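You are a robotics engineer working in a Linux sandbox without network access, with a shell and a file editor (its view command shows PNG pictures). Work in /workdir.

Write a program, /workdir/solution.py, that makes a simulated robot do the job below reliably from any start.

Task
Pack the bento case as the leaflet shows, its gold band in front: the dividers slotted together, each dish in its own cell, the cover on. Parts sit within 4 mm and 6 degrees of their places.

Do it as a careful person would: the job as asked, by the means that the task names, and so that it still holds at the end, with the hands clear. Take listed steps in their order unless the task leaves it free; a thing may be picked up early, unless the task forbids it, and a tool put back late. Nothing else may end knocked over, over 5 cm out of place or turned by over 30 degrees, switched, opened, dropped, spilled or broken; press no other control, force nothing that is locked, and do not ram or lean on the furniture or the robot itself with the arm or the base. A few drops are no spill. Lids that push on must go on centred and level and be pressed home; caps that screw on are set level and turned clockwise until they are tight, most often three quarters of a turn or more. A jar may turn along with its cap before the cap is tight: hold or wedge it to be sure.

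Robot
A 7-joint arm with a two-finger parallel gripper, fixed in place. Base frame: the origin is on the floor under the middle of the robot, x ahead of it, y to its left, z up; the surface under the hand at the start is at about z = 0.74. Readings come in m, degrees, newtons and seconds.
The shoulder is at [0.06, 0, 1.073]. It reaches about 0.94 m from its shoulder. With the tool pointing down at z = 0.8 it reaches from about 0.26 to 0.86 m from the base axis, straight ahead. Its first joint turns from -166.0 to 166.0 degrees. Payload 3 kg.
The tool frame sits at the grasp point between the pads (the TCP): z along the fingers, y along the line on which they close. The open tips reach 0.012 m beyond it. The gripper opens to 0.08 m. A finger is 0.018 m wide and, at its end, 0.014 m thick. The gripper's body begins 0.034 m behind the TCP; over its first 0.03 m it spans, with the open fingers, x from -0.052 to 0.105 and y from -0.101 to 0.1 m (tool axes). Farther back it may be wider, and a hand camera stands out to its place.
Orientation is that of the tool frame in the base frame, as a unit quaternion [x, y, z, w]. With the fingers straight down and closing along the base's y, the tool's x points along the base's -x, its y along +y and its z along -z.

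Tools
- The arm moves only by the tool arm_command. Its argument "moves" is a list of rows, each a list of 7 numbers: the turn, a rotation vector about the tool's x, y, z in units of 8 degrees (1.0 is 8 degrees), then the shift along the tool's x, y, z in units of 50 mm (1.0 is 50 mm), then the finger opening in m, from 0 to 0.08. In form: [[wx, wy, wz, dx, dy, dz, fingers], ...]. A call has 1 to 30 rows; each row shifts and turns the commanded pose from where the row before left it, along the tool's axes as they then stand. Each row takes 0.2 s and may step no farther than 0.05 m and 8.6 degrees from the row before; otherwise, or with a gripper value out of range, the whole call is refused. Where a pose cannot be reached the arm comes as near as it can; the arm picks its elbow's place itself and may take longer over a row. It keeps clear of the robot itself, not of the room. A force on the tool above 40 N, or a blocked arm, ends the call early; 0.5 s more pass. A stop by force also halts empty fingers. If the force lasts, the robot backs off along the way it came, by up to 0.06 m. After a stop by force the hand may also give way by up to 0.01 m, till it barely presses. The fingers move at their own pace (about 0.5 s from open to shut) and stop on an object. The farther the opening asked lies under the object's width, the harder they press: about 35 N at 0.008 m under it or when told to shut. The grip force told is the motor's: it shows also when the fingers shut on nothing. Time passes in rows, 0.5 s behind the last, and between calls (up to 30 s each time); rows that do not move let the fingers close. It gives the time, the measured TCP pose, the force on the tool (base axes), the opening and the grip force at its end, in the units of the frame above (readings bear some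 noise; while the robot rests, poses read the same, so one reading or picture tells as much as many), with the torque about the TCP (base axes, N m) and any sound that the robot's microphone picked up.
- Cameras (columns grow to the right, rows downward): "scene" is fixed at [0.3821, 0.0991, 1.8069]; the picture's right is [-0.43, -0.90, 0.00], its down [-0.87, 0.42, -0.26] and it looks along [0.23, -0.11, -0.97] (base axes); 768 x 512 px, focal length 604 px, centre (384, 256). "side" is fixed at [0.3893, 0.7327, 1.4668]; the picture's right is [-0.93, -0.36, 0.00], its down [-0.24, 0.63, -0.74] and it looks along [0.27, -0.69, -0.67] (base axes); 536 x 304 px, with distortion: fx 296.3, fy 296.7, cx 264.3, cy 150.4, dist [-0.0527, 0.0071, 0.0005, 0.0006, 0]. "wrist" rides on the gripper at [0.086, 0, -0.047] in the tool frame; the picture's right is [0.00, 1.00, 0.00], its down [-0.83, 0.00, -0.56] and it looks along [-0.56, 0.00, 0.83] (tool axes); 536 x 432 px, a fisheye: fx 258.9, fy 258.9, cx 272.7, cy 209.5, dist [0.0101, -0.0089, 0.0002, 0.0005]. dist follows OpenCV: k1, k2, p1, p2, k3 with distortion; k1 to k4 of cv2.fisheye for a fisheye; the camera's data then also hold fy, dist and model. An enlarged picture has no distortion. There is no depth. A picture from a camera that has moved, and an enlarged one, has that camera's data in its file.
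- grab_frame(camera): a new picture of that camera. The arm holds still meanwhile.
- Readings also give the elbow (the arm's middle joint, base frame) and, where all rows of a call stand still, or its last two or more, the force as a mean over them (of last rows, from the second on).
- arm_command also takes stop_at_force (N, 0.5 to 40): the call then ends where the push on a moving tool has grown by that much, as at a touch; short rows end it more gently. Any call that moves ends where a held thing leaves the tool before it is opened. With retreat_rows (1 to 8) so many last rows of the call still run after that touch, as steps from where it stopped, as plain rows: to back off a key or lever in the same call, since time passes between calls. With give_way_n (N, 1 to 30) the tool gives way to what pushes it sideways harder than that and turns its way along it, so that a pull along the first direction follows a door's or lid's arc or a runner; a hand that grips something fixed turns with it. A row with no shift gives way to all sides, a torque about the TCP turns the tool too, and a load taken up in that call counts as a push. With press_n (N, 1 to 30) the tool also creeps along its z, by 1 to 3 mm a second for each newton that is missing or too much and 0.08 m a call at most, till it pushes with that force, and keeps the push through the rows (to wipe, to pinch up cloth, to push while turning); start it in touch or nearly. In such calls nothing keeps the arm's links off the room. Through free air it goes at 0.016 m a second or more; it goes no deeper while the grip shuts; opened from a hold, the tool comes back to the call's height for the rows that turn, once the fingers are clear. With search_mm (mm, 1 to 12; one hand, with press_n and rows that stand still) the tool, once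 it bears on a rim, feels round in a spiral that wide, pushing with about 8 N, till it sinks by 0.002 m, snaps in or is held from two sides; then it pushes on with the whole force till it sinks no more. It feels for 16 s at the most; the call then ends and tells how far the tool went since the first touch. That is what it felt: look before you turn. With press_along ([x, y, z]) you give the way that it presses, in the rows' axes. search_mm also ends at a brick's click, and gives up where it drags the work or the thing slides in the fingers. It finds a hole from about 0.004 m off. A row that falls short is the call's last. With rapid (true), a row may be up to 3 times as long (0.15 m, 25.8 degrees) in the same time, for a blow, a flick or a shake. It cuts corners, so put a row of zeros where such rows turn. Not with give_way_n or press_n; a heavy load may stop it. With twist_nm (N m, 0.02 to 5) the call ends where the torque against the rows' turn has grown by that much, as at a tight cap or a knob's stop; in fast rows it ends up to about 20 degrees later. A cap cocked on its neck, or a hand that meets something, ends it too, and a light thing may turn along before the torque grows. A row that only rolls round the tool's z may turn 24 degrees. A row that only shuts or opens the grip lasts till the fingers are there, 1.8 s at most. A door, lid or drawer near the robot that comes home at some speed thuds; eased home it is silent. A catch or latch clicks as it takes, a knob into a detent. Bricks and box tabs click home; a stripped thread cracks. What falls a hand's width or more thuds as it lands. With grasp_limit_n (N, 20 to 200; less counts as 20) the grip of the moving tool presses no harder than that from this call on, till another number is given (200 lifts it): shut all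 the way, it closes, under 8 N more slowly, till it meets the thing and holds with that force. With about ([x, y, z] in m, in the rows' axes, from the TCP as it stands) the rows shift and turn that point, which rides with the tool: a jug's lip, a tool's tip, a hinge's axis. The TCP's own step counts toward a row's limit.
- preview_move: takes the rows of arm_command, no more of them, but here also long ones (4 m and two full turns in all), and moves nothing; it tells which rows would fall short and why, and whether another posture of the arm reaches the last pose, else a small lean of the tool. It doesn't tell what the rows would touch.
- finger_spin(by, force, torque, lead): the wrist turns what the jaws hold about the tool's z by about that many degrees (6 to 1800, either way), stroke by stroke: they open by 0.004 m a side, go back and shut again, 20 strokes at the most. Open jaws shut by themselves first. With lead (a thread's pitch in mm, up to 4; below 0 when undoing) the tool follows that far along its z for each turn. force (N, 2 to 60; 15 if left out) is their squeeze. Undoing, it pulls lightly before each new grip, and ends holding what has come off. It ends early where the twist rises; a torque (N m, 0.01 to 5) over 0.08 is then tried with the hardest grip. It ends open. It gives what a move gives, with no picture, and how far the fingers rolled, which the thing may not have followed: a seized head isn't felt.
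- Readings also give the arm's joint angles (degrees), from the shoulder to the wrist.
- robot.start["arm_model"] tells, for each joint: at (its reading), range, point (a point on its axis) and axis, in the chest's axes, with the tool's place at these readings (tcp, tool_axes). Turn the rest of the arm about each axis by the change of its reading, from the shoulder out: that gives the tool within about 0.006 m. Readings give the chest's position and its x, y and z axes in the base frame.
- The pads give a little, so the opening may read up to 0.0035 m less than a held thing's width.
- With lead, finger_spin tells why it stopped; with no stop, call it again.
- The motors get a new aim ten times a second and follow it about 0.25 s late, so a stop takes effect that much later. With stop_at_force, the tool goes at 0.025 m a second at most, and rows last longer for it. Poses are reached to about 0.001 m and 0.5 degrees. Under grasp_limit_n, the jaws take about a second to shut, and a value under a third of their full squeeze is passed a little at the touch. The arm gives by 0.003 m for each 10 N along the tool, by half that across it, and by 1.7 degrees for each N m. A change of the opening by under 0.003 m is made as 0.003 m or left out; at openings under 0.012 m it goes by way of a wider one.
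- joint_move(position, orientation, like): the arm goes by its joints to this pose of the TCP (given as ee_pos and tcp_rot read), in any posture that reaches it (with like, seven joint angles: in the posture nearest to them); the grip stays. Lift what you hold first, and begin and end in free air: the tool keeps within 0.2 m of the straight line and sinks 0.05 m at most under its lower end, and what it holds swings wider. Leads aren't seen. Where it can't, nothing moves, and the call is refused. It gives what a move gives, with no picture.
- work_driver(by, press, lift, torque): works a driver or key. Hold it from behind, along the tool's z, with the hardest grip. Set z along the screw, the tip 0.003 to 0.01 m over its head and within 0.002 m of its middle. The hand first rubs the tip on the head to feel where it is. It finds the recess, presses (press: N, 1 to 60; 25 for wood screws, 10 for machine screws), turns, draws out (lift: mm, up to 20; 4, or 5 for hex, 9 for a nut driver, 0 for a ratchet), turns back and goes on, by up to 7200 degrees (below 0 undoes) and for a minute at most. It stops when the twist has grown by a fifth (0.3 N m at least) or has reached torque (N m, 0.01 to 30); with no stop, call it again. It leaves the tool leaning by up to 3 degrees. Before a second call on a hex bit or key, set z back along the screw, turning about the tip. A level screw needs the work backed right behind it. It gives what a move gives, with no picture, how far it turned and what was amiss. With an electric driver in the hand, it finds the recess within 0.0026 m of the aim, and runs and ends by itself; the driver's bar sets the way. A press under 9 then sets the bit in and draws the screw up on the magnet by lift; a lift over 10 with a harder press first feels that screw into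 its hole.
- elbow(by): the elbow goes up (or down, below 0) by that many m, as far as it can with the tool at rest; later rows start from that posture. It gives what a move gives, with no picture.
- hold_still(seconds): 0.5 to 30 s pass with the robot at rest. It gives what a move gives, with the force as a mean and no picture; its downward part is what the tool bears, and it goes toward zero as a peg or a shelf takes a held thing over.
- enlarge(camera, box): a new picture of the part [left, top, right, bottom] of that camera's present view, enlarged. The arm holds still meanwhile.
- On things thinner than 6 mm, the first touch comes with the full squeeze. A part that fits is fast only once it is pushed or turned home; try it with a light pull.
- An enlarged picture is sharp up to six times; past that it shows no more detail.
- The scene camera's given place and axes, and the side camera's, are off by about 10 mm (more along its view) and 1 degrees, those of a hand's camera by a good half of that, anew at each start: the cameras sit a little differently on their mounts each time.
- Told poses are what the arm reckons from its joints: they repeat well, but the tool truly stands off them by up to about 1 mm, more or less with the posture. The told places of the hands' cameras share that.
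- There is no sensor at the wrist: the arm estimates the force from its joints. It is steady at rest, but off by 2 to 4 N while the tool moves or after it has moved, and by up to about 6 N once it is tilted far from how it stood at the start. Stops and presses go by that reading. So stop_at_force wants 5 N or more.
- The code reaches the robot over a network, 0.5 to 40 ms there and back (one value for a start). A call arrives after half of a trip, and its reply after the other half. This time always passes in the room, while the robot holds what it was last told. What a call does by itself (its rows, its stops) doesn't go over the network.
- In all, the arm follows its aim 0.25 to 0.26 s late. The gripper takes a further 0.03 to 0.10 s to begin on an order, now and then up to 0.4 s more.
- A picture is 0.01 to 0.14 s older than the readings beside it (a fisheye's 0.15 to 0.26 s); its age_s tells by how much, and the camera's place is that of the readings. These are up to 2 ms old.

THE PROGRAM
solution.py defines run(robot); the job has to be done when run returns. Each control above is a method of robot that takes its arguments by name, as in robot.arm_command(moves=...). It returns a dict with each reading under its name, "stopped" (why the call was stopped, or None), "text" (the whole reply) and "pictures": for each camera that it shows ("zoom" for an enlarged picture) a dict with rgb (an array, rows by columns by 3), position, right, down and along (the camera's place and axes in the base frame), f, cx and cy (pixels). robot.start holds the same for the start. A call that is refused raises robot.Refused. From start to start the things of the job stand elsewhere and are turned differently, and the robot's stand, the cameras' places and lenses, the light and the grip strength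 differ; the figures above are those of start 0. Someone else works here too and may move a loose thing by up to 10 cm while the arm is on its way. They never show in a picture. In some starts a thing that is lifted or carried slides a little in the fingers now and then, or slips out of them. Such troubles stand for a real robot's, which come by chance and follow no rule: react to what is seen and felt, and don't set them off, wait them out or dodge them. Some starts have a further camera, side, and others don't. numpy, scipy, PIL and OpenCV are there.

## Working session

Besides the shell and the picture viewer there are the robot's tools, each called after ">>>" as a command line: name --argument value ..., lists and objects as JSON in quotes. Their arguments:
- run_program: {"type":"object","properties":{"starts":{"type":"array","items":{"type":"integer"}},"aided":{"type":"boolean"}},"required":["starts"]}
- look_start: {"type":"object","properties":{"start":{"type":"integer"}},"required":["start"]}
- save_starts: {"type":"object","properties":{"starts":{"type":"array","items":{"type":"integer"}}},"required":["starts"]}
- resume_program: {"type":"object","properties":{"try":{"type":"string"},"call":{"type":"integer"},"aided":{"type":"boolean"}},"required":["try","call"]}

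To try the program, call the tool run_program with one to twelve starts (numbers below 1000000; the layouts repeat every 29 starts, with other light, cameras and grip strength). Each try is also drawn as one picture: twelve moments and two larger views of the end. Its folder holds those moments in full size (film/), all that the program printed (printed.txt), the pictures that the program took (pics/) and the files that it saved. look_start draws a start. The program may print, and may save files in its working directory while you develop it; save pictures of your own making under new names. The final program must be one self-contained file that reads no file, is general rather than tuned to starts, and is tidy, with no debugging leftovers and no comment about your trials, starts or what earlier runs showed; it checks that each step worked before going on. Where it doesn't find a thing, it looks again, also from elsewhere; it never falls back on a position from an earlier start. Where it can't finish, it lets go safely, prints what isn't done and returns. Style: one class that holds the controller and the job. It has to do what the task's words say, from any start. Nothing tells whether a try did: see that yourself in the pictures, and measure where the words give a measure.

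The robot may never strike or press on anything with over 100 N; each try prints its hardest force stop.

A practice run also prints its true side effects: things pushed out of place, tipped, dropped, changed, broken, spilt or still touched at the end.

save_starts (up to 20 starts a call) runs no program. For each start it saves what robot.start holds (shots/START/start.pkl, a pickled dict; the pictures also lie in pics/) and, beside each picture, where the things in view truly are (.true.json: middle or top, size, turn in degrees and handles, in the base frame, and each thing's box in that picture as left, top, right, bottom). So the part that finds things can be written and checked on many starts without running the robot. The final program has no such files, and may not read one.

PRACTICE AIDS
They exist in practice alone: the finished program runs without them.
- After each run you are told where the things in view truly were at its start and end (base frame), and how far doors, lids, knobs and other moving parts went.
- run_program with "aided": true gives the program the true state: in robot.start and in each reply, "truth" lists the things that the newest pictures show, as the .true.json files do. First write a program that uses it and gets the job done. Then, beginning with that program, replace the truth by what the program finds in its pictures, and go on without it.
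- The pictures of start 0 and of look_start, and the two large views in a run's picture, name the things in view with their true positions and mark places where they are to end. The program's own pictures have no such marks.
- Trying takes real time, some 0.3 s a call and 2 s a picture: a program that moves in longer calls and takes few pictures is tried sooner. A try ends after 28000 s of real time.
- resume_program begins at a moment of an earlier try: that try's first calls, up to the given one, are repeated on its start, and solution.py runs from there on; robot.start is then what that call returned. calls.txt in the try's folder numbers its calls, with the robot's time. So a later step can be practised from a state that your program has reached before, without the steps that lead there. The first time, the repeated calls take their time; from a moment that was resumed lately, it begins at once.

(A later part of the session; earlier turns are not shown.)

```bash
cd /workdir; python3 -c "
import cv2, numpy as np
ims=[cv2.resize(cv2.imread(f'shots/{i}/pics/000_scene.png'),(480,320),interpolation=cv2.INTER_AREA) for i in range(8,28)]
cv2.imwrite('tmp/mall.png',np.vstack([np.hstack(ims[k:k+4]) for k in range(0,20,4)]))
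"
python3 -c "
import json,pickle,numpy as np
for i in range(40):
    t=json.load(open(f'shots/{i}/pics/000_scene.true.json'))['things']
    d=pickle.load(open(f'shots/{i}/start.pkl','rb'))
    T={x['name']:x for x in t}
    def s(n):
        return (T[n]['centre'][:2],T[n]['yaw']) if n in T else None
    r=[round(float(np.hypot(*x['centre'][:2])),2) for x in t]
    print(i,len(t),'case',s('bento case'),'cov',s('clear cover'),'pale',s('short pale divider'),'plum',s('orange plum dish'),'r',min(r),max(r),len(d['pictures']),np.round(d['pictures']['scene']['position'],2),d['pictures']['scene']['f'],d['pictures']['wrist']['f'], d['pictures']['wrist']['rgb'].shape[:2])
"
```

```text
0 16 case ([0.633, -0.018], -95.0) cov ([0.68, 0.227], 174.0) pale ([0.699, 0.422], -2.0) plum ([0.66, -0.285], -91.0) r 0.62 0.83 3 [0.38 0.1  1.81] 604.4 258.9 (432, 536)
1 15 case ([0.537, 0.46], -45.0) cov ([0.377, 0.644], -39.0) pale ([0.231, 0.762], 51.0) plum ([0.744, 0.27], -54.0) r 0.7 0.89 3 [0.24 0.23 1.81] 679.9 258.9 (432, 536)
2 16 case ([0.647, -0.071], -87.0) cov ([0.705, 0.182], -91.0) pale ([0.708, 0.37], -1.0) plum ([0.661, -0.327], -171.0) r 0.64 0.84 3 [ 0.4  -0.19  1.82] 558.3 258.9 (432, 536)
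3 16 case ([0.604, -0.008], -91.0) cov ([0.609, 0.235], -92.0) pale ([0.616, 0.422], -2.0) plum ([0.606, -0.284], -82.0) r 0.57 0.77 3 [0.5  0.05 1.83] 503.2 258.9 (432, 536)
4 15 case ([0.523, 0.456], -45.0) cov ([0.352, 0.619], -46.0) pale ([0.222, 0.754], 44.0) plum ([0.741, 0.277], -52.0) r 0.69 0.89 3 [0.35 0.1  1.81] 641.2 258.9 (432, 536)
5 16 case ([0.613, -0.115], -88.0) cov ([0.594, 0.138], -95.0) pale ([0.612, 0.325], -5.0) plum ([0.609, -0.389], -95.0) r 0.61 0.83 3 [0.68 0.02 1.82] 492.2 258.9 (432, 536)
6 15 case ([0.615, -0.159], -87.0) cov ([0.645, 0.087], -90.0) pale ([0.646, 0.275], 0.0) plum ([0.625, -0.437], -89.0) r 0.64 0.87 3 [ 0.32 -0.18  1.81] 671.6 258.9 (432, 536)
7 16 case ([0.595, -0.108], -87.0) cov ([0.615, 0.14], -90.0) pale ([0.615, 0.328], 0.0) plum ([0.619, -0.398], -90.0) r 0.6 0.84 3 [ 0.37 -0.28  1.79] 596.6 258.9 (432, 536)
8 16 case ([0.644, 0.002], -94.0) cov ([0.653, 0.244], -88.0) pale ([0.646, 0.431], 2.0) plum ([0.663, -0.295], -74.0) r 0.62 0.83 3 [ 0.28 -0.03  1.78] 642.9 258.9 (432, 536)
9 16 case ([0.611, -0.117], -87.0) cov ([0.605, 0.133], -94.0) pale ([0.617, 0.32], -4.0) plum ([0.625, -0.38], -90.0) r 0.62 0.84 3 [ 0.33 -0.21  1.79] 626.4 258.9 (432, 536)
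10 15 case ([0.62, 0.005], -90.0) cov ([0.593, 0.242], -90.0) pale ([0.593, 0.43], 0.0) plum ([0.617, -0.297], -94.0) r 0.59 0.78 3 [0.2  0.16 1.8 ] 584.6 258.9 (432, 536)
11 16 case ([0.507, 0.493], -46.0) cov ([0.328, 0.661], -49.0) pale ([0.204, 0.802], 41.0) plum ([0.708, 0.314], -48.0) r 0.68 0.87 3 [0.29 0.33 1.81] 670.8 258.9 (432, 536)
12 15 case ([0.644, -0.051], -93.0) cov ([0.691, 0.193], -86.0) pale ([0.678, 0.381], 4.0) plum ([0.666, -0.337], -76.0) r 0.64 0.85 3 [ 0.19 -0.22  2.1 ] 703.4 258.9 (432, 536)
13 16 case ([0.561, 0.397], -50.0) cov ([0.402, 0.588], -44.0) pale ([0.265, 0.717], 46.0) plum ([0.776, 0.231], -43.0) r 0.69 0.91 3 [0.33 0.23 1.81] 674.0 258.9 (432, 536)
14 16 case ([0.587, -0.107], -91.0) cov ([0.6, 0.14], -85.0) pale ([0.583, 0.327], 5.0) plum ([0.601, -0.384], -84.0) r 0.6 0.82 3 [ 0.36 -0.15  1.81] 653.0 258.9 (432, 536)
15 15 case ([0.655, -0.005], -90.0) cov ([0.646, 0.238], -93.0) pale ([0.656, 0.426], -3.0) plum ([0.669, -0.279], -98.0) r 0.64 0.82 3 [0.16 0.29 2.1 ] 703.4 258.9 (432, 536)
16 16 case ([0.622, -0.019], 86.0) cov ([0.634, 0.235], -82.0) pale ([0.606, 0.421], 8.0) plum ([0.612, -0.286], -89.0) r 0.58 0.78 3 [0.35 0.02 1.81] 679.7 258.9 (432, 536)
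17 15 case ([0.538, 0.445], -46.0) cov ([0.354, 0.627], -53.0) pale ([0.24, 0.776], 37.0) plum ([0.738, 0.255], -52.0) r 0.69 0.88 3 [0.22 0.17 1.78] 660.4 258.9 (432, 536)
18 16 case ([0.631, -0.014], -92.0) cov ([0.674, 0.242], -98.0) pale ([0.701, 0.428], -8.0) plum ([0.669, -0.295], -95.0) r 0.63 0.84 3 [ 0.26 -0.13  1.77] 644.7 258.9 (432, 536)
19 16 case ([0.655, -0.055], -90.0) cov ([0.675, 0.194], -81.0) pale ([0.644, 0.38], 9.0) plum ([0.678, -0.332], -99.0) r 0.66 0.85 3 [ 0.26 -0.02  1.77] 686.3 258.9 (432, 536)
20 16 case ([0.64, -0.118], -95.0) cov ([0.666, 0.153], 83.0) pale ([0.697, 0.331], -4.0) plum ([0.662, -0.387], -90.0) r 0.65 0.87 3 [0.39 0.01 1.8 ] 568.0 258.9 (432, 536)
21 16 case ([0.594, -0.114], -95.0) cov ([0.634, 0.137], -97.0) pale ([0.655, 0.324], -7.0) plum ([0.615, -0.385], -88.0) r 0.6 0.83 3 [ 0.61 -0.13  1.83] 623.0 258.9 (432, 536)
22 15 case ([0.633, -0.008], -83.0) cov ([0.645, 0.244], -92.0) pale ([0.652, 0.432], -2.0) plum ([0.628, -0.287], -91.0) r 0.59 0.8 3 [ 0.27 -0.02  1.84] 703.4 258.9 (432, 536)
23 15 case ([0.496, 0.472], -43.0) cov ([0.312, 0.651], -150.0) pale ([0.203, 0.807], 38.0) plum ([0.704, 0.287], -43.0) r 0.66 0.86 3 [0.43 0.62 1.83] 450.0 258.9 (432, 536)
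24 16 case ([0.666, -0.069], -89.0) cov ([0.691, 0.189], -89.0) pale ([0.689, 0.377], 1.0) plum ([0.675, -0.33], -90.0) r 0.65 0.85 3 [ 0.41 -0.02  1.81] 678.5 258.9 (432, 536)
25 15 case ([0.561, 0.401], -39.0) cov ([0.416, 0.603], -45.0) pale ([0.283, 0.736], 45.0) plum ([0.781, 0.216], 132.0) r 0.69 0.91 3 [0.19 0.29 1.78] 599.5 258.9 (432, 536)
26 16 case ([0.652, -0.045], -90.0) cov ([0.68, 0.191], -91.0) pale ([0.684, 0.379], -1.0) plum ([0.675, -0.33], -90.0) r 0.65 0.85 3 [ 0.42 -0.09  1.8 ] 654.1 258.9 (432, 536)
27 16 case ([0.537, 0.46], -45.0) cov ([0.359, 0.635], -36.0) pale ([0.206, 0.744], 54.0) plum ([0.739, 0.274], -44.0) r 0.69 0.89 3 [0.35 0.23 1.82] 679.9 258.9 (432, 536)
28 16 case ([0.613, -0.016], -90.0) cov ([0.596, 0.233], -86.0) pale ([0.583, 0.421], 4.0) plum ([0.615, -0.291], -97.0) r 0.59 0.78 3 [ 0.22 -0.03  2.14] 703.4 258.9 (432, 536)
29 15 case ([0.633, -0.018], -95.0) cov ([0.68, 0.227], 174.0) pale ([0.699, 0.422], -2.0) plum ([0.66, -0.285], -91.0) r 0.62 0.83 3 [ 0.33 -0.22  1.78] 539.6 258.9 (432, 536)
30 16 case ([0.537, 0.46], -45.0) cov ([0.377, 0.644], -39.0) pale ([0.231, 0.762], 51.0) plum ([0.744, 0.27], -54.0) r 0.7 0.89 3 [0.19 0.25 1.79] 665.7 258.9 (432, 536)
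31 16 case ([0.647, -0.071], -87.0) cov ([0.705, 0.182], -91.0) pale ([0.708, 0.37], -1.0) plum ([0.661, -0.327], -171.0) r 0.64 0.84 3 [0.77 0.03 1.83] 529.9 258.9 (432, 536)
32 16 case ([0.604, -0.008], -91.0) cov ([0.609, 0.235], -92.0) pale ([0.616, 0.423], -2.0) plum ([0.606, -0.284], -82.0) r 0.57 0.78 3 [0.36 0.02 1.81] 661.8 258.9 (432, 536)
33 16 case ([0.523, 0.456], -45.0) cov ([0.352, 0.619], -46.0) pale ([0.222, 0.754], 44.0) plum ([0.741, 0.277], -52.0) r 0.69 0.89 3 [0.17 0.51 1.77] 425.6 258.9 (432, 536)
34 16 case ([0.613, -0.115], -88.0) cov ([0.594, 0.138], -95.0) pale ([0.612, 0.325], -5.0) plum ([0.609, -0.389], -95.0) r 0.61 0.83 3 [0.56 0.09 1.82] 437.1 258.9 (432, 536)
35 16 case ([0.615, -0.159], -87.0) cov ([0.645, 0.087], -90.0) pale ([0.646, 0.275], 0.0) plum ([0.625, -0.437], -89.0) r 0.64 0.87 3 [ 0.72 -0.11  1.83] 647.9 258.9 (432, 536)
36 16 case ([0.595, -0.108], -87.0) cov ([0.615, 0.14], -90.0) pale ([0.615, 0.328], 0.0) plum ([0.619, -0.399], -90.0) r 0.6 0.84 3 [0.15 0.04 2.11] 703.4 258.9 (432, 536)
37 16 case ([0.644, 0.002], -94.0) cov ([0.654, 0.243], -88.0) pale ([0.646, 0.431], 2.0) plum ([0.663, -0.295], -74.0) r 0.62 0.83 3 [ 0.28 -0.14  2.13] 703.4 258.9 (432, 536)
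38 16 case ([0.611, -0.117], -87.0) cov ([0.605, 0.133], -94.0) pale ([0.617, 0.32], -4.0) plum ([0.625, -0.38], -90.0) r 0.62 0.84 3 [ 0.18 -0.32  2.09] 703.4 258.9 (432, 536)
39 16 case ([0.62, 0.005], -90.0) cov ([0.593, 0.242], -90.0) pale ([0.593, 0.43], 0.0) plum ([0.618, -0.297], -94.0) r 0.59 0.78 3 [0.38 0.29 1.78] 448.8 258.9 (432, 536)
```

View /workdir/tmp/mall.png

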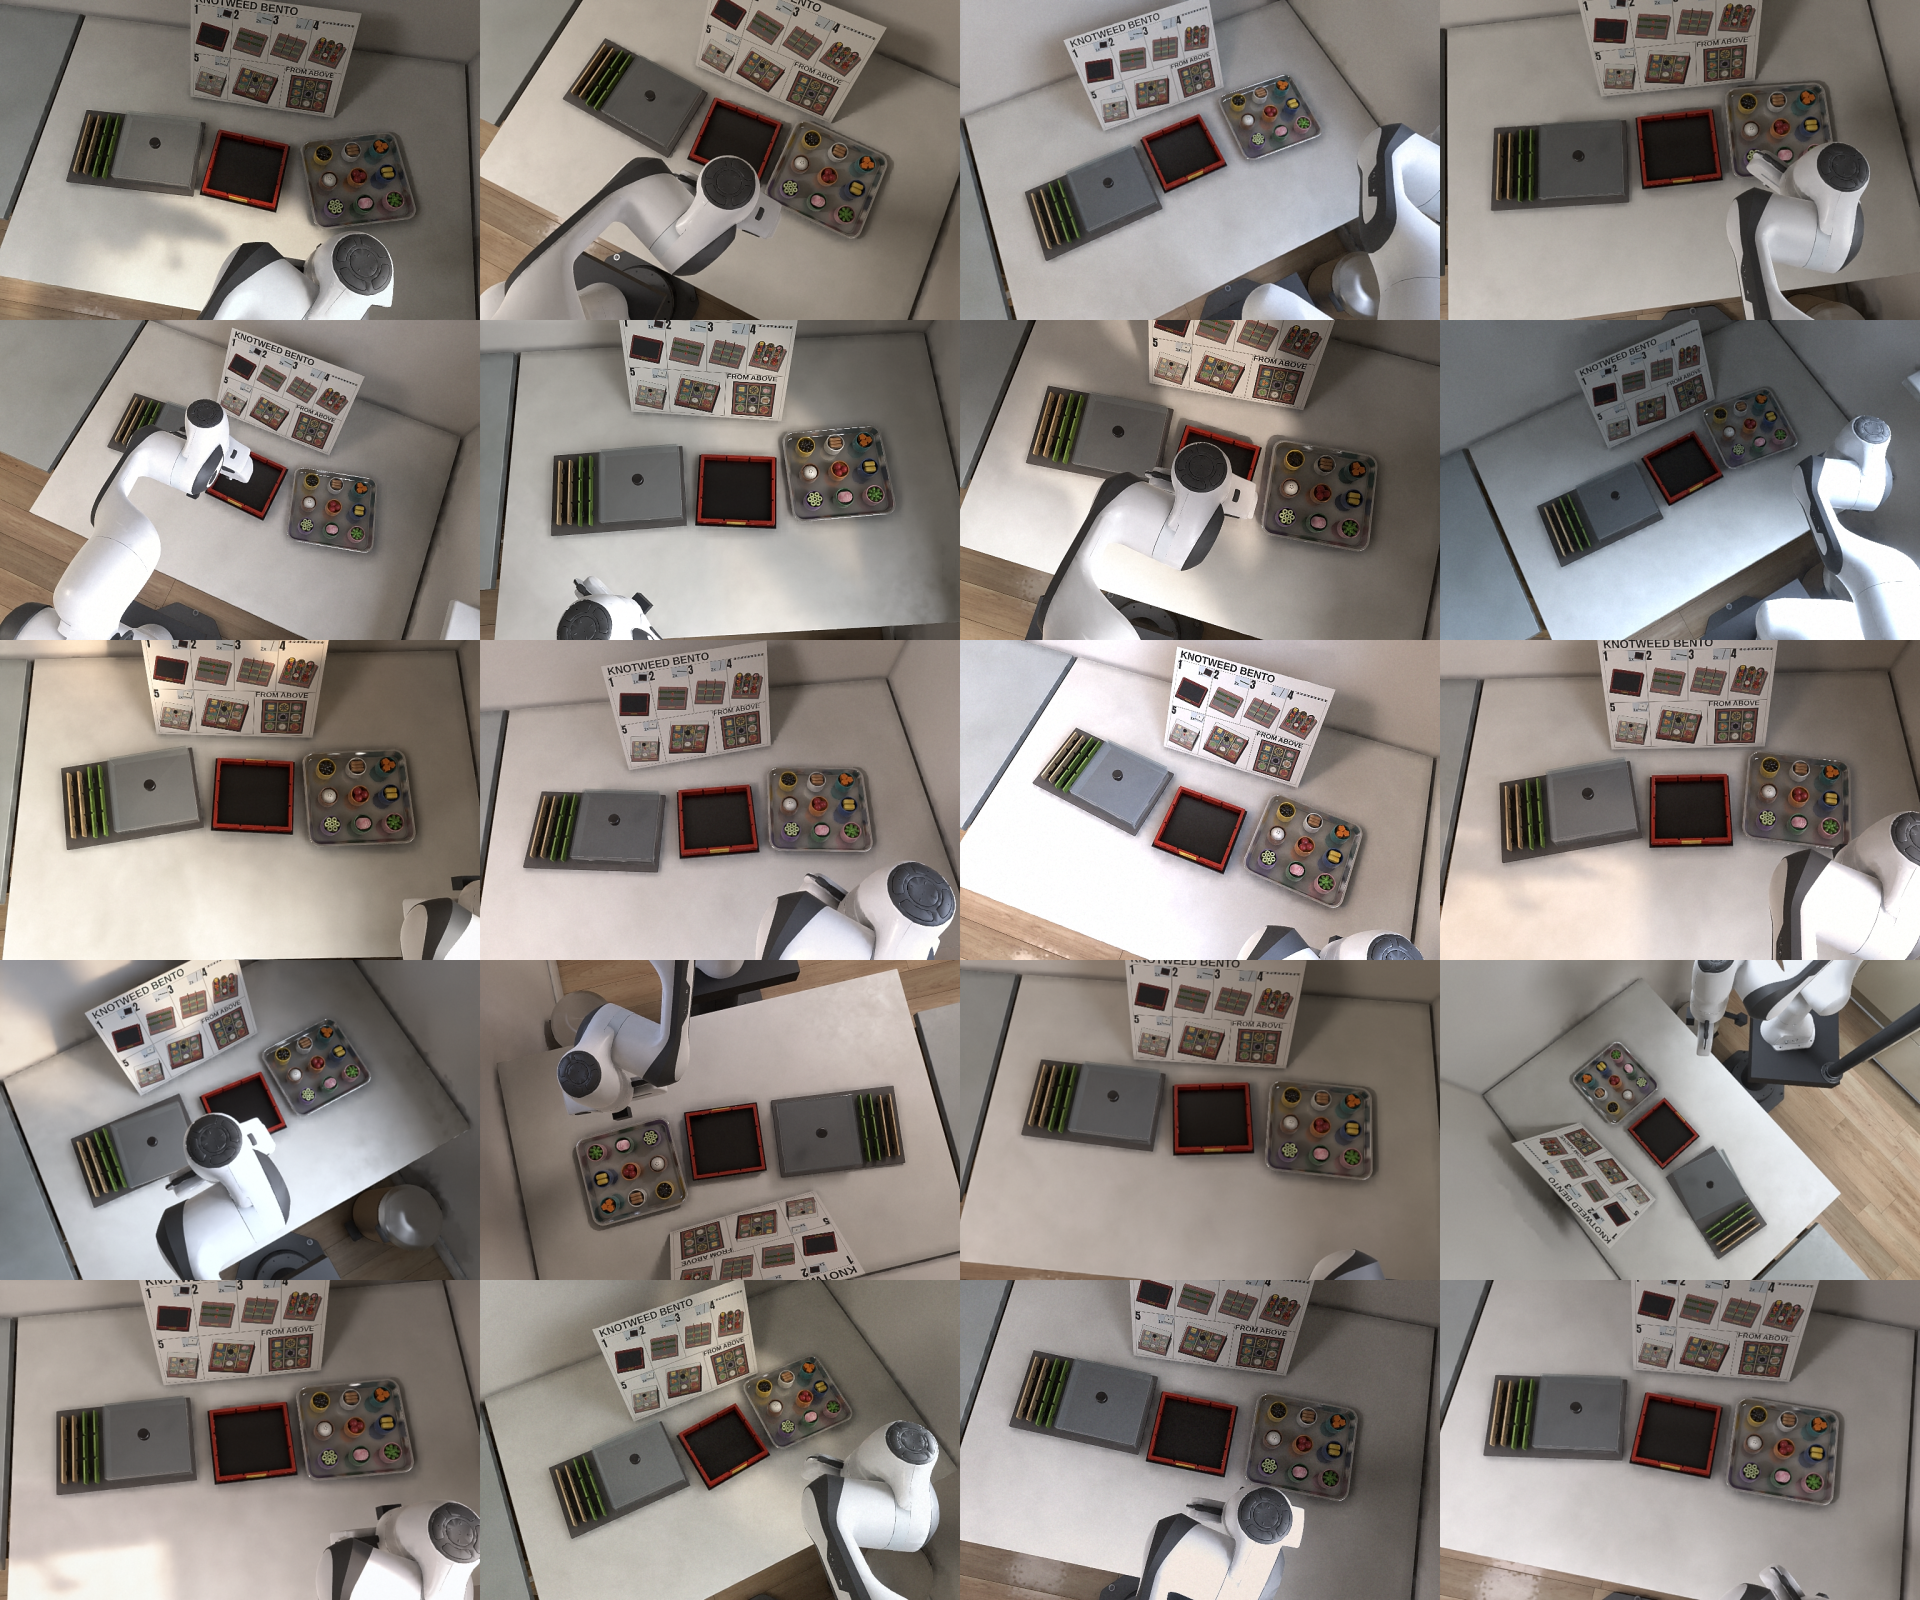

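>>> look_start --start 16

```text
clock: 0.0
ee_pos: [0.3348, -0.3513, 1.0463]
tcp_rot: [0.0, 1.0, 0.0, 0.0]
contact_force: [0.0, 0.0, 0.0]
moment: [0.0, 0.0, 0.0]
grip_width: 0.0799
finger_force: 0.0
joint angles: [9.3, -29.8, -57.2, 138.4, -28.2, 62.0, -29.9]
elbow: [-0.046, -0.088, 1.3691]
chest position: [-0.0, 0.0, 1.0729]
chest axes: [[1.0, 0.0, 0.0], [0.0, 1.0, 0.0], [0.0, 0.0, 1.0]]
pictures: runs/003_start16/pics/000_scene.png, runs/003_start16/pics/000_wrist.png, runs/003_start16/pics/000_side.png
```

>>> look_start --start 23

```text
clock: 0.0
ee_pos: [0.3847, 0.2086, 1.0838]
tcp_rot: [0.0, 1.0, -0.001, -0.001]
contact_force: [0.0, 0.0, 0.0]
moment: [0.0, 0.0, 0.0]
grip_width: 0.0799
finger_force: 0.1
joint angles: [32.6, -29.2, 0.1, 145.8, 0.0, 63.5, 32.7]
elbow: [-0.0091, -0.0441, 1.3889]
chest position: [0.0001, -0.0002, 1.0729]
chest axes: [[1.0, 0.0, 0.0], [0.0, 1.0, 0.0], [0.0, 0.0, 1.0]]
pictures: runs/004_start23/pics/000_scene.png, runs/004_start23/pics/000_wrist.png, runs/004_start23/pics/000_side.png
```

View /workdir/runs/003_start16/pics/000_scene.png

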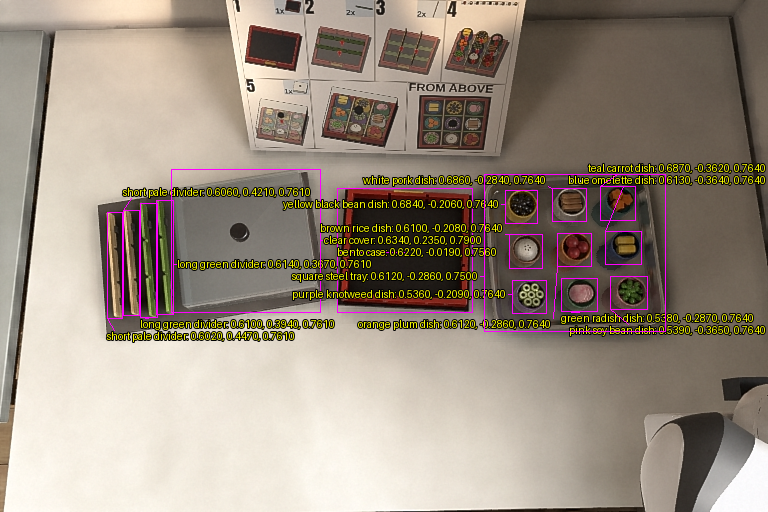

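View /workdir/runs/004_start23/pics/000_scene.png

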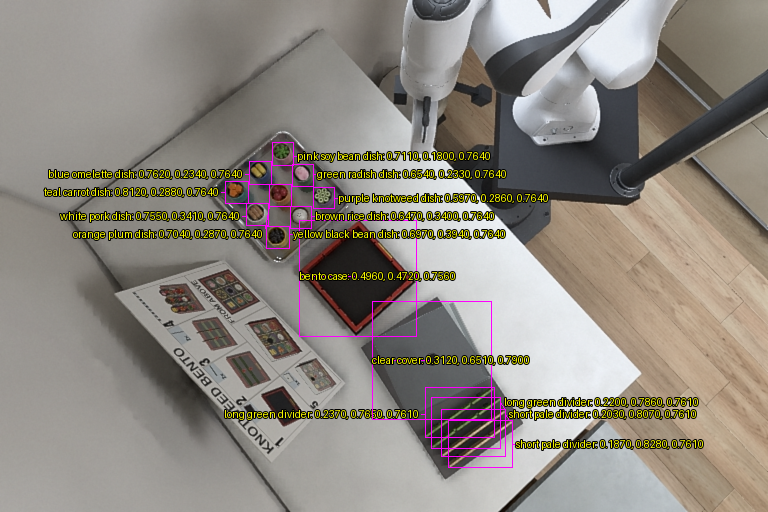

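```bash
cd /workdir; python3 -c "
import cv2, numpy as np
a=cv2.imread('shots/16/pics/000_scene.png')[0:330,220:700]
cv2.imwrite('tmp/a.png',cv2.resize(a,None,fx=3,fy=3,interpolation=cv2.INTER_CUBIC))
"; python3 -c "
import json,pickle,numpy as np
for i in range(29):
    t=json.load(open(f'shots/{i}/pics/000_scene.true.json'))['things']
    T={x['name']:x for x in t}
    c=np.array(T['orange plum dish']['centre'][:2])
    y=np.median([x['yaw'] for x in t if 'dish' in x['name']])
    a=np.radians(y); R=np.array([[np.cos(a),np.sin(a)],[-np.sin(a),np.cos(a)]])
    print(i,y,' '.join(f\"{x['name'][:3]}{np.round(R@(np.array(x['centre'][:2])-c)*1000).astype(int)}{int(x['yaw']-y)}\" for x in t if 'dish' in x['name']))
"
```

```text
0 -91.0 blu[78  0]0 yel[-78  74]0 gre[ -1 -74]0 tea[78 74]0 pur[-79 -74]0 whi[ 0 74]0 pin[ 77 -74]0 bro[-78   0]0 ora[0 0]0
1 -54.0 blu[78  0]0 yel[-78  75]0 gre[  0 -74]0 tea[78 74]0 pur[-79 -73]0 whi[ 0 74]0 pin[ 78 -74]0 bro[-78   1]0 ora[0 0]0
2 -86.0 blu[94 -9]0 yel[-62  66]0 gre[ 15 -82]0 tea[94 66]0 pur[-63 -82]0 whi[17 66]0 pin[ 93 -83]0 bro[-63  -8]0 ora[0 0]-85
3 -82.0 blu[78  0]0 yel[-79  74]0 gre[  0 -74]0 tea[78 74]0 pur[-78 -74]0 whi[ 0 74]0 pin[ 79 -74]0 bro[-78   0]0 ora[0 0]0
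4 -52.0 blu[78  1]0 yel[-78  74]0 gre[  1 -74]0 tea[78 75]0 pur[-77 -74]0 whi[-1 74]0 pin[ 79 -73]0 bro[-78   0]0 ora[0 0]0
5 -95.0 blu[78  0]0 yel[-78  75]0 gre[ -1 -74]0 tea[78 74]0 pur[-78 -74]0 whi[ 1 74]0 pin[ 78 -75]0 bro[-78   0]0 ora[0 0]0
6 -89.0 blu[78  0]0 yel[-78  74]0 gre[ -1 -74]0 tea[78 74]0 pur[-79 -74]0 whi[ 0 74]0 pin[ 77 -74]0 bro[-78   0]0 ora[0 0]0
7 -90.0 blu[78  1]0 yel[-78  74]0 gre[  1 -74]0 tea[78 75]0 pur[-77 -74]0 whi[ 0 74]0 pin[ 79 -73]0 bro[-78   0]0 ora[0 0]0
8 -74.0 blu[78  0]0 yel[-79  74]0 gre[  1 -74]0 tea[78 75]0 pur[-78 -75]0 whi[-1 74]0 pin[ 78 -73]0 bro[-78   0]0 ora[0 0]0
9 -90.0 blu[78  0]0 yel[-78  74]0 gre[  0 -74]0 tea[78 74]0 pur[-78 -74]0 whi[ 0 74]0 pin[ 78 -74]0 bro[-78   0]0 ora[0 0]0
10 -94.0 blu[78  0]0 yel[-77  75]0 gre[  0 -73]0 tea[78 75]0 pur[-77 -74]0 whi[ 0 74]0 pin[ 78 -74]0 bro[-77   1]0 ora[0 0]0
11 -48.0 blu[79 -1]0 yel[-78  74]0 gre[  0 -74]0 tea[78 73]0 pur[-78 -74]0 whi[ 0 74]0 pin[ 78 -74]0 bro[-78   0]0 ora[0 0]0
12 -76.0 blu[77 -1]0 yel[-79  73]0 gre[  0 -74]0 tea[77 74]0 pur[-78 -74]0 whi[ 0 73]0 pin[ 77 -74]0 bro[-78   0]0 ora[0 0]0
13 -43.0 blu[78  0]0 yel[-77  74]0 gre[  0 -74]0 tea[78 74]0 pur[-78 -74]0 whi[ 0 74]0 pin[ 78 -73]0 bro[-78   0]0 ora[0 0]0
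14 -84.0 blu[77  0]0 yel[-78  75]0 gre[ -1 -73]0 tea[78 74]0 pur[-78 -73]0 whi[ 0 74]0 pin[ 78 -74]0 bro[-78   0]0 ora[0 0]0
15 -98.0 blu[78  0]0 yel[-78  74]0 gre[  0 -74]0 tea[77 74]0 pur[-77 -74]0 whi[ 0 74]0 pin[ 78 -74]0 bro[-78   0]0 ora[0 0]0
16 -89.0 blu[78  0]0 yel[-79  73]0 gre[  0 -74]0 tea[77 74]0 pur[-78 -75]0 whi[-1 74]0 pin[ 78 -74]0 bro[-78  -1]0 ora[0 0]0
17 -52.0 blu[78  1]0 yel[-78  74]0 gre[  0 -73]0 tea[78 75]0 pur[-78 -74]0 whi[ 0 75]0 pin[ 79 -73]0 bro[-78   0]0 ora[0 0]0
18 -95.0 blu[78  1]0 yel[-78  74]0 gre[  0 -74]0 tea[78 74]0 pur[-77 -74]0 whi[ 1 74]0 pin[ 79 -73]0 bro[-77   0]0 ora[0 0]0
19 -99.0 blu[78  0]0 yel[-77  74]0 gre[  1 -74]0 tea[78 74]0 pur[-77 -74]0 whi[ 0 74]0 pin[ 78 -74]0 bro[-78   0]0 ora[0 0]0
20 -90.0 blu[78  0]0 yel[-78  74]0 gre[  0 -74]0 tea[78 74]0 pur[-78 -74]0 whi[ 0 74]0 pin[ 78 -74]0 bro[-78   0]0 ora[0 0]0
21 -88.0 blu[78 -1]0 yel[-77  74]0 gre[  0 -74]0 tea[79 73]0 pur[-78 -74]0 whi[ 1 74]0 pin[ 78 -75]0 bro[-78   0]0 ora[0 0]0
22 -91.0 blu[78  0]0 yel[-78  75]0 gre[ -1 -74]0 tea[78 74]0 pur[-79 -73]0 whi[ 0 74]0 pin[ 77 -74]0 bro[-78   1]0 ora[0 0]0
23 -43.0 blu[79  1]0 yel[-78  73]0 gre[  0 -74]0 tea[78 74]0 pur[-78 -74]0 whi[ 0 74]0 pin[ 78 -73]0 bro[-78   0]0 ora[0 0]0
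24 -90.0 blu[78  0]0 yel[-78  74]0 gre[  0 -74]0 tea[78 74]0 pur[-78 -74]0 whi[ 0 74]0 pin[ 78 -74]0 bro[-78   0]0 ora[0 0]0
25 -45.0 blu[60  9]0 yel[-95  84]0 gre[-18 -65]0 tea[60 83]0 pur[-97 -64]0 whi[-17  83]0 pin[ 59 -65]0 bro[-96  10]0 ora[0 0]177
26 -90.0 blu[78  0]0 yel[-78  74]0 gre[  0 -74]0 tea[78 74]0 pur[-78 -74]0 whi[ 0 74]0 pin[ 78 -74]0 bro[-78   0]0 ora[0 0]0
27 -44.0 blu[78  0]0 yel[-78  73]0 gre[  1 -74]0 tea[78 74]0 pur[-78 -75]0 whi[ 0 74]0 pin[ 79 -74]0 bro[-78   0]0 ora[0 0]0
28 -97.0 blu[78 -1]0 yel[-78  74]0 gre[ -1 -75]0 tea[78 73]0 pur[-79 -74]0 whi[ 0 74]0 pin[ 77 -75]0 bro[-79   0]0 ora[0 0]0
```

View /workdir/tmp/a.png

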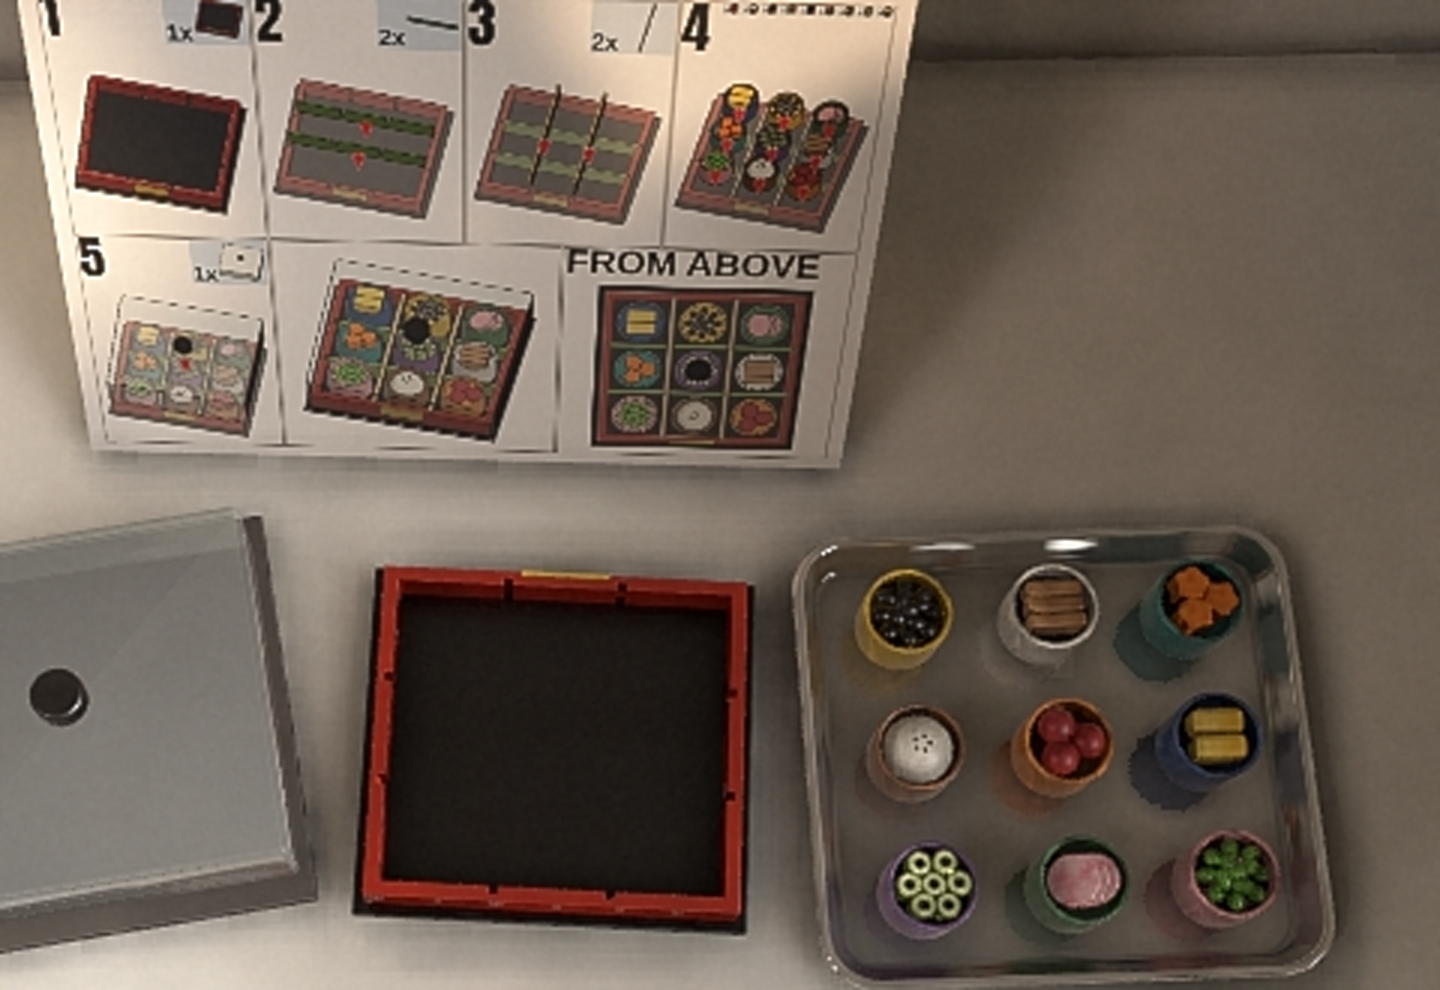

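```bash
cd /workdir; mkdir -p dev; cat > dev/lib.py <<'EOF'
import math, pickle, time
import numpy as np, cv2
from scipy.spatial.transform import Rotation as Rot

def down(yaw_deg, lean=0.0):
    """tool pointing down; yaw 0: tool x along -base x; lean>0: fingers point forward (away from camera side)"""
    R0 = np.diag([-1.0, 1.0, -1.0])
    return Rot.from_euler('z', yaw_deg, degrees=True).as_matrix() @ Rot.from_euler('y', -lean, degrees=True).as_matrix() @ R0

class Dev:
    def __init__(s, robot):
        s.r = robot; s.last = robot.start; s.g = 0.08; s.n = 0; s.log = []
    def pose(s):
        return np.array(s.last['ee_pos']), Rot.from_quat(s.last['tcp_rot']).as_matrix()
    def jm(s, p, R, **k):
        t=time.time()
        s.last = s.r.joint_move(position=[float(v) for v in p], orientation=[float(v) for v in Rot.from_matrix(R).as_quat()], **k)
        print('JM', np.round(p,4), '->', s.last['text'].replace('\n',' | '), 'real', round(time.time()-t,2))
    def rows(s, p, R, g, step=0.045, rs=8):
        p0, R0 = s.pose()
        rv = Rot.from_matrix(R0.T @ R).as_rotvec()
        n = max(1, math.ceil(np.linalg.norm(p-p0)/step), math.ceil(np.degrees(np.linalg.norm(rv))/rs))
        out = []
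        for i in range(n):
            Ri = R0 @ Rot.from_rotvec(rv*i/n).as_matrix()
            out.append([*map(float,np.degrees(rv)/n/8), *map(float,Ri.T @ (p-p0)/n/0.05), g])
        return out
    def mv(s, p, R=None, g=None, step=0.045, hold=0, **k):
        t=time.time()
        if R is None: R = s.pose()[1]
        if g is not None: s.g = g
        rows = s.rows(np.array(p,float), R, s.g, step) + [[0,0,0,0,0,0,s.g]]*hold
        s.last = s.r.arm_command(moves=rows, **k)
        print('MV', np.round(p,4), '->', s.last['text'].replace('\n',' | '), list(s.last.get('pictures',{})), 'real', round(time.time()-t,2))
    def shot(s, cam='wrist', box=None, name=None):
        t=time.time()
        r = s.r.grab_frame(camera=cam) if box is None else s.r.enlarge(camera=cam, box=[int(v) for v in box])
        pic = r['pictures'][cam if box is None else 'zoom']
        name = name or f'p{s.n}'; s.n += 1
        cv2.imwrite(f'{name}.png', pic['rgb'][..., ::-1])
        pickle.dump(dict(pic=pic, ee=s.last['ee_pos'], q=s.last['tcp_rot'], truth=r.get('truth')), open(f'{name}.pkl','wb'))
        print('SHOT', name, {k:(v if k!='rgb' else v.shape) for k,v in pic.items()}, list(r), r['text'][:300].replace('\n',' | '), 'real', round(time.time()-t,2))
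        return pic
EOF
cat > dev/e1.py <<'EOF'
def run(robot):
    d = Dev(robot)
    print(robot.start.get('truth'))
    T = {t['name']: t for t in robot.start['truth']}
    c = np.array(T['bento case']['centre'])
    d.jm([c[0]-0.03, c[1], 0.95], down(0))
    d.shot(name='case_hi')
    d.shot(box=[130,70,410,350], name='case_hi_z')
    d.mv([c[0]+0.05, c[1]+0.03, 0.82], down(0))
    d.shot(name='case_lo')
    d.shot(box=[200,130,340,270], name='case_lo_z')
    d.mv([c[0]+0.05, c[1]+0.03, 0.95], down(0))
    d.jm([c[0]+0.10, c[1]-0.05, 0.97], down(0, 25))
    d.shot(name='leaf')
    d.shot(box=[170,130,370,330], name='leaf_z')
    g = np.array(T['long green divider']['centre'])
    d.jm([g[0], g[1]+0.03, 0.92], down(0))
    d.shot(name='div')
    d.shot(box=[170,110,370,330], name='div_z')
    d.jm([g[0], g[1]+0.03, 0.87], down(-90, 15))
    d.shot(name='div_side')
    d.shot(box=[120,60,420,330], name='div_side_z')
    k = np.array(T['orange plum dish']['centre'])
    d.jm([g[0], g[1], 0.99], down(0))
    d.jm([k[0], k[1], 0.95], down(0))
    d.shot(name='dish')
    d.shot(box=[130,70,410,350], name='dish_z')
    d.shot('scene', name='scene')
    d.shot('scene', box=[250,100,450,300], name='scene_z')
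EOF
cat dev/lib.py dev/e1.py > solution.py
```

```text
(no output)
```

>>> run_program --starts '[3]' --aided true

```text
start 3: the program ran to its end; ended at 18 s after 22 calls; force stops 0; side effects: none; picture: runs/005_start3/film.png
truly, at the start (base frame, m): bento case middle [0.604, -0.008, 0.756], turned -91.0 degrees; long green divider middle [0.615, 0.396, 0.761], turned -2.0 degrees; short pale divider middle [0.617, 0.449, 0.761], turned -2.0 degrees; long green divider middle [0.614, 0.369, 0.761], turned -2.0 degrees; short pale divider middle [0.616, 0.422, 0.761], turned -2.0 degrees; clear cover middle [0.609, 0.235, 0.79], turned -92.0 degrees; blue omelette dish middle [0.617, -0.361, 0.764], turned -82.0 degrees; yellow black bean dish middle [0.668, -0.196, 0.764], turned -82.0 degrees; green radish dish middle [0.533, -0.294, 0.764], turned -82.0 degrees; teal carrot dish middle [0.69, -0.351, 0.764], turned -82.0 degrees; purple knotweed dish middle [0.522, -0.217, 0.764], turned -82.0 degrees; white pork dish middle [0.679, -0.274, 0.764], turned -82.0 degrees; pink soy bean dish middle [0.544, -0.372, 0.764], turned -82.0 degrees; brown rice dish middle [0.595, -0.207, 0.764], turned -82.0 degrees; orange plum dish middle [0.606, -0.284, 0.764], turned -82.0 degrees; square steel tray middle [0.606, -0.284, 0.75], turned -82.0 degrees
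truly, at the end (base frame, m): bento case middle [0.604, -0.008, 0.756], turned -91.0 degrees; long green divider middle [0.615, 0.396, 0.761], turned -2.0 degrees; short pale divider middle [0.617, 0.449, 0.761], turned -2.0 degrees; long green divider middle [0.614, 0.369, 0.761], turned -2.0 degrees; short pale divider middle [0.616, 0.422, 0.761], turned -2.0 degrees; clear cover middle [0.609, 0.235, 0.79], turned -92.0 degrees; blue omelette dish middle [0.617, -0.361, 0.764], turned -82.0 degrees; yellow black bean dish middle [0.668, -0.196, 0.764], turned -82.0 degrees; green radish dish middle [0.533, -0.294, 0.764], turned -82.0 degrees; teal carrot dish middle [0.69, -0.351, 0.764], turned -82.0 degrees; purple knotweed dish middle [0.522, -0.217, 0.764], turned -82.0 degrees; white pork dish middle [0.679, -0.274, 0.764], turned -82.0 degrees; pink soy bean dish middle [0.544, -0.372, 0.764], turned -82.0 degrees; brown rice dish middle [0.595, -0.207, 0.764], turned -82.0 degrees; orange plum dish middle [0.606, -0.284, 0.764], turned -82.0 degrees; square steel tray middle [0.606, -0.284, 0.75], turned -82.0 degrees
 it has an f, cx and cy of its own real 0.48
JM [0.614 0.369 0.99 ] -> clock: 14.6 | ee_pos: [0.6139, 0.3691, 0.9909] | tcp_rot: [0.0, 1.0, -0.003, 0.0] | contact_force: [-0.1, 0.5, -0.1] | moment: [-0.19, 0.12, -0.03] | grip_width: 0.08 | finger_force: 0.0 | joint angles: [28.3, 24.8, 6.3, 96.5, -3.4, 59.1, 35.8] | elbow: [0.238, 0.1061, 1.326] | chest position: [-0.0001, 0.0001, 1.073] | chest axes: [[1.0, 0.0, 0.0], [0.0, 1.0, 0.0], [0.0, 0.0, 1.0]] real 0.51
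JM [ 0.606 -0.284  0.95 ] -> clock: 17.7 | ee_pos: [0.6067, -0.2834, 0.95] | tcp_rot: [-0.002, 1.0, -0.002, -0.002] | contact_force: [0.5, -0.3, 0.1] | moment: [-0.11, 0.18, -0.07] | grip_width: 0.08 | finger_force: 0.0 | joint angles: [-30.4, 19.4, 3.3, 111.2, -1.7, 49.6, -26.4] | elbow: [0.2201, -0.0878, 1.3438] | chest position: [-0.0001, 0.0001, 1.073] | chest axes: [[1.0, 0.0, 0.0], [0.0, 1.0, 0.0], [0.0, 0.0, 1.0]] real 0.58
SHOT dish {'position': array([ 0.521 , -0.2833,  0.9977]), 'right': array([-0.0042,  1.    , -0.003 ]), 'down': array([0.8287, 0.0052, 0.5598]), 'along': array([ 5.599e-01, -1.000e-04, -8.287e-01]), 'f': 258.9, 'cx': 272.7, 'cy': 209.5, 'fy': 258.9, 'dist': array([ 0.0101, -0.0089,  0.0002,  0.0005]), 'model': 'fisheye', 'age_s': 0.189, 'rgb': (432, 536, 3)} ['stopped', 'text', 'taken', 'truth', 'pictures'] taken real 0.6
SHOT dish_z {'position': array([ 0.521 , -0.2833,  0.9977]), 'right': array([-0.0042,  1.    , -0.003 ]), 'down': array([0.8287, 0.0052, 0.5598]), 'along': array([ 5.598e-01, -1.000e-04, -8.287e-01]), 'f': 394.7, 'cx': 274.3, 'cy': 266.6, 'age_s': 0.182, 'rgb': (536, 536, 3)} ['stopped', 'text', '1.52 times; it has an f, cx and cy of its own', 'truth', 'pictures'] 1.52 times; it has an f, cx and cy of its own real 0.47
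SHOT scene {'position': array([0.4961, 0.0481, 1.8263]), 'right': array([-0.5442, -0.839 ,  0.    ]), 'down': array([-0.8373,  0.5431, -0.0634]), 'along': array([ 0.0532, -0.0345, -0.998 ]), 'f': 503.2, 'cx': 384.0, 'cy': 256.0, 'age_s': 0.022, 'rgb': (512, 768, 3)} ['stopped', 'text', 'taken', 'truth', 'pictures'] taken real 0.49
SHOT scene_z {'position': array([0.4961, 0.0481, 1.8263]), 'right': array([-0.5442, -0.839 ,  0.    ]), 'down': array([-0.8373,  0.5431, -0.0634]), 'along': array([ 0.0532, -0.0345, -0.998 ]), 'f': 1288.1, 'cx': 471.0, 'cy': 399.4, 'age_s': 0.035, 'rgb': (512, 768, 3)} ['stopped', 'text', '2.56 times; it has an f, cx and cy of its own', 'truth', 'pictures'] 2.56 times; it has an f, cx and cy of its own real 0.44
```

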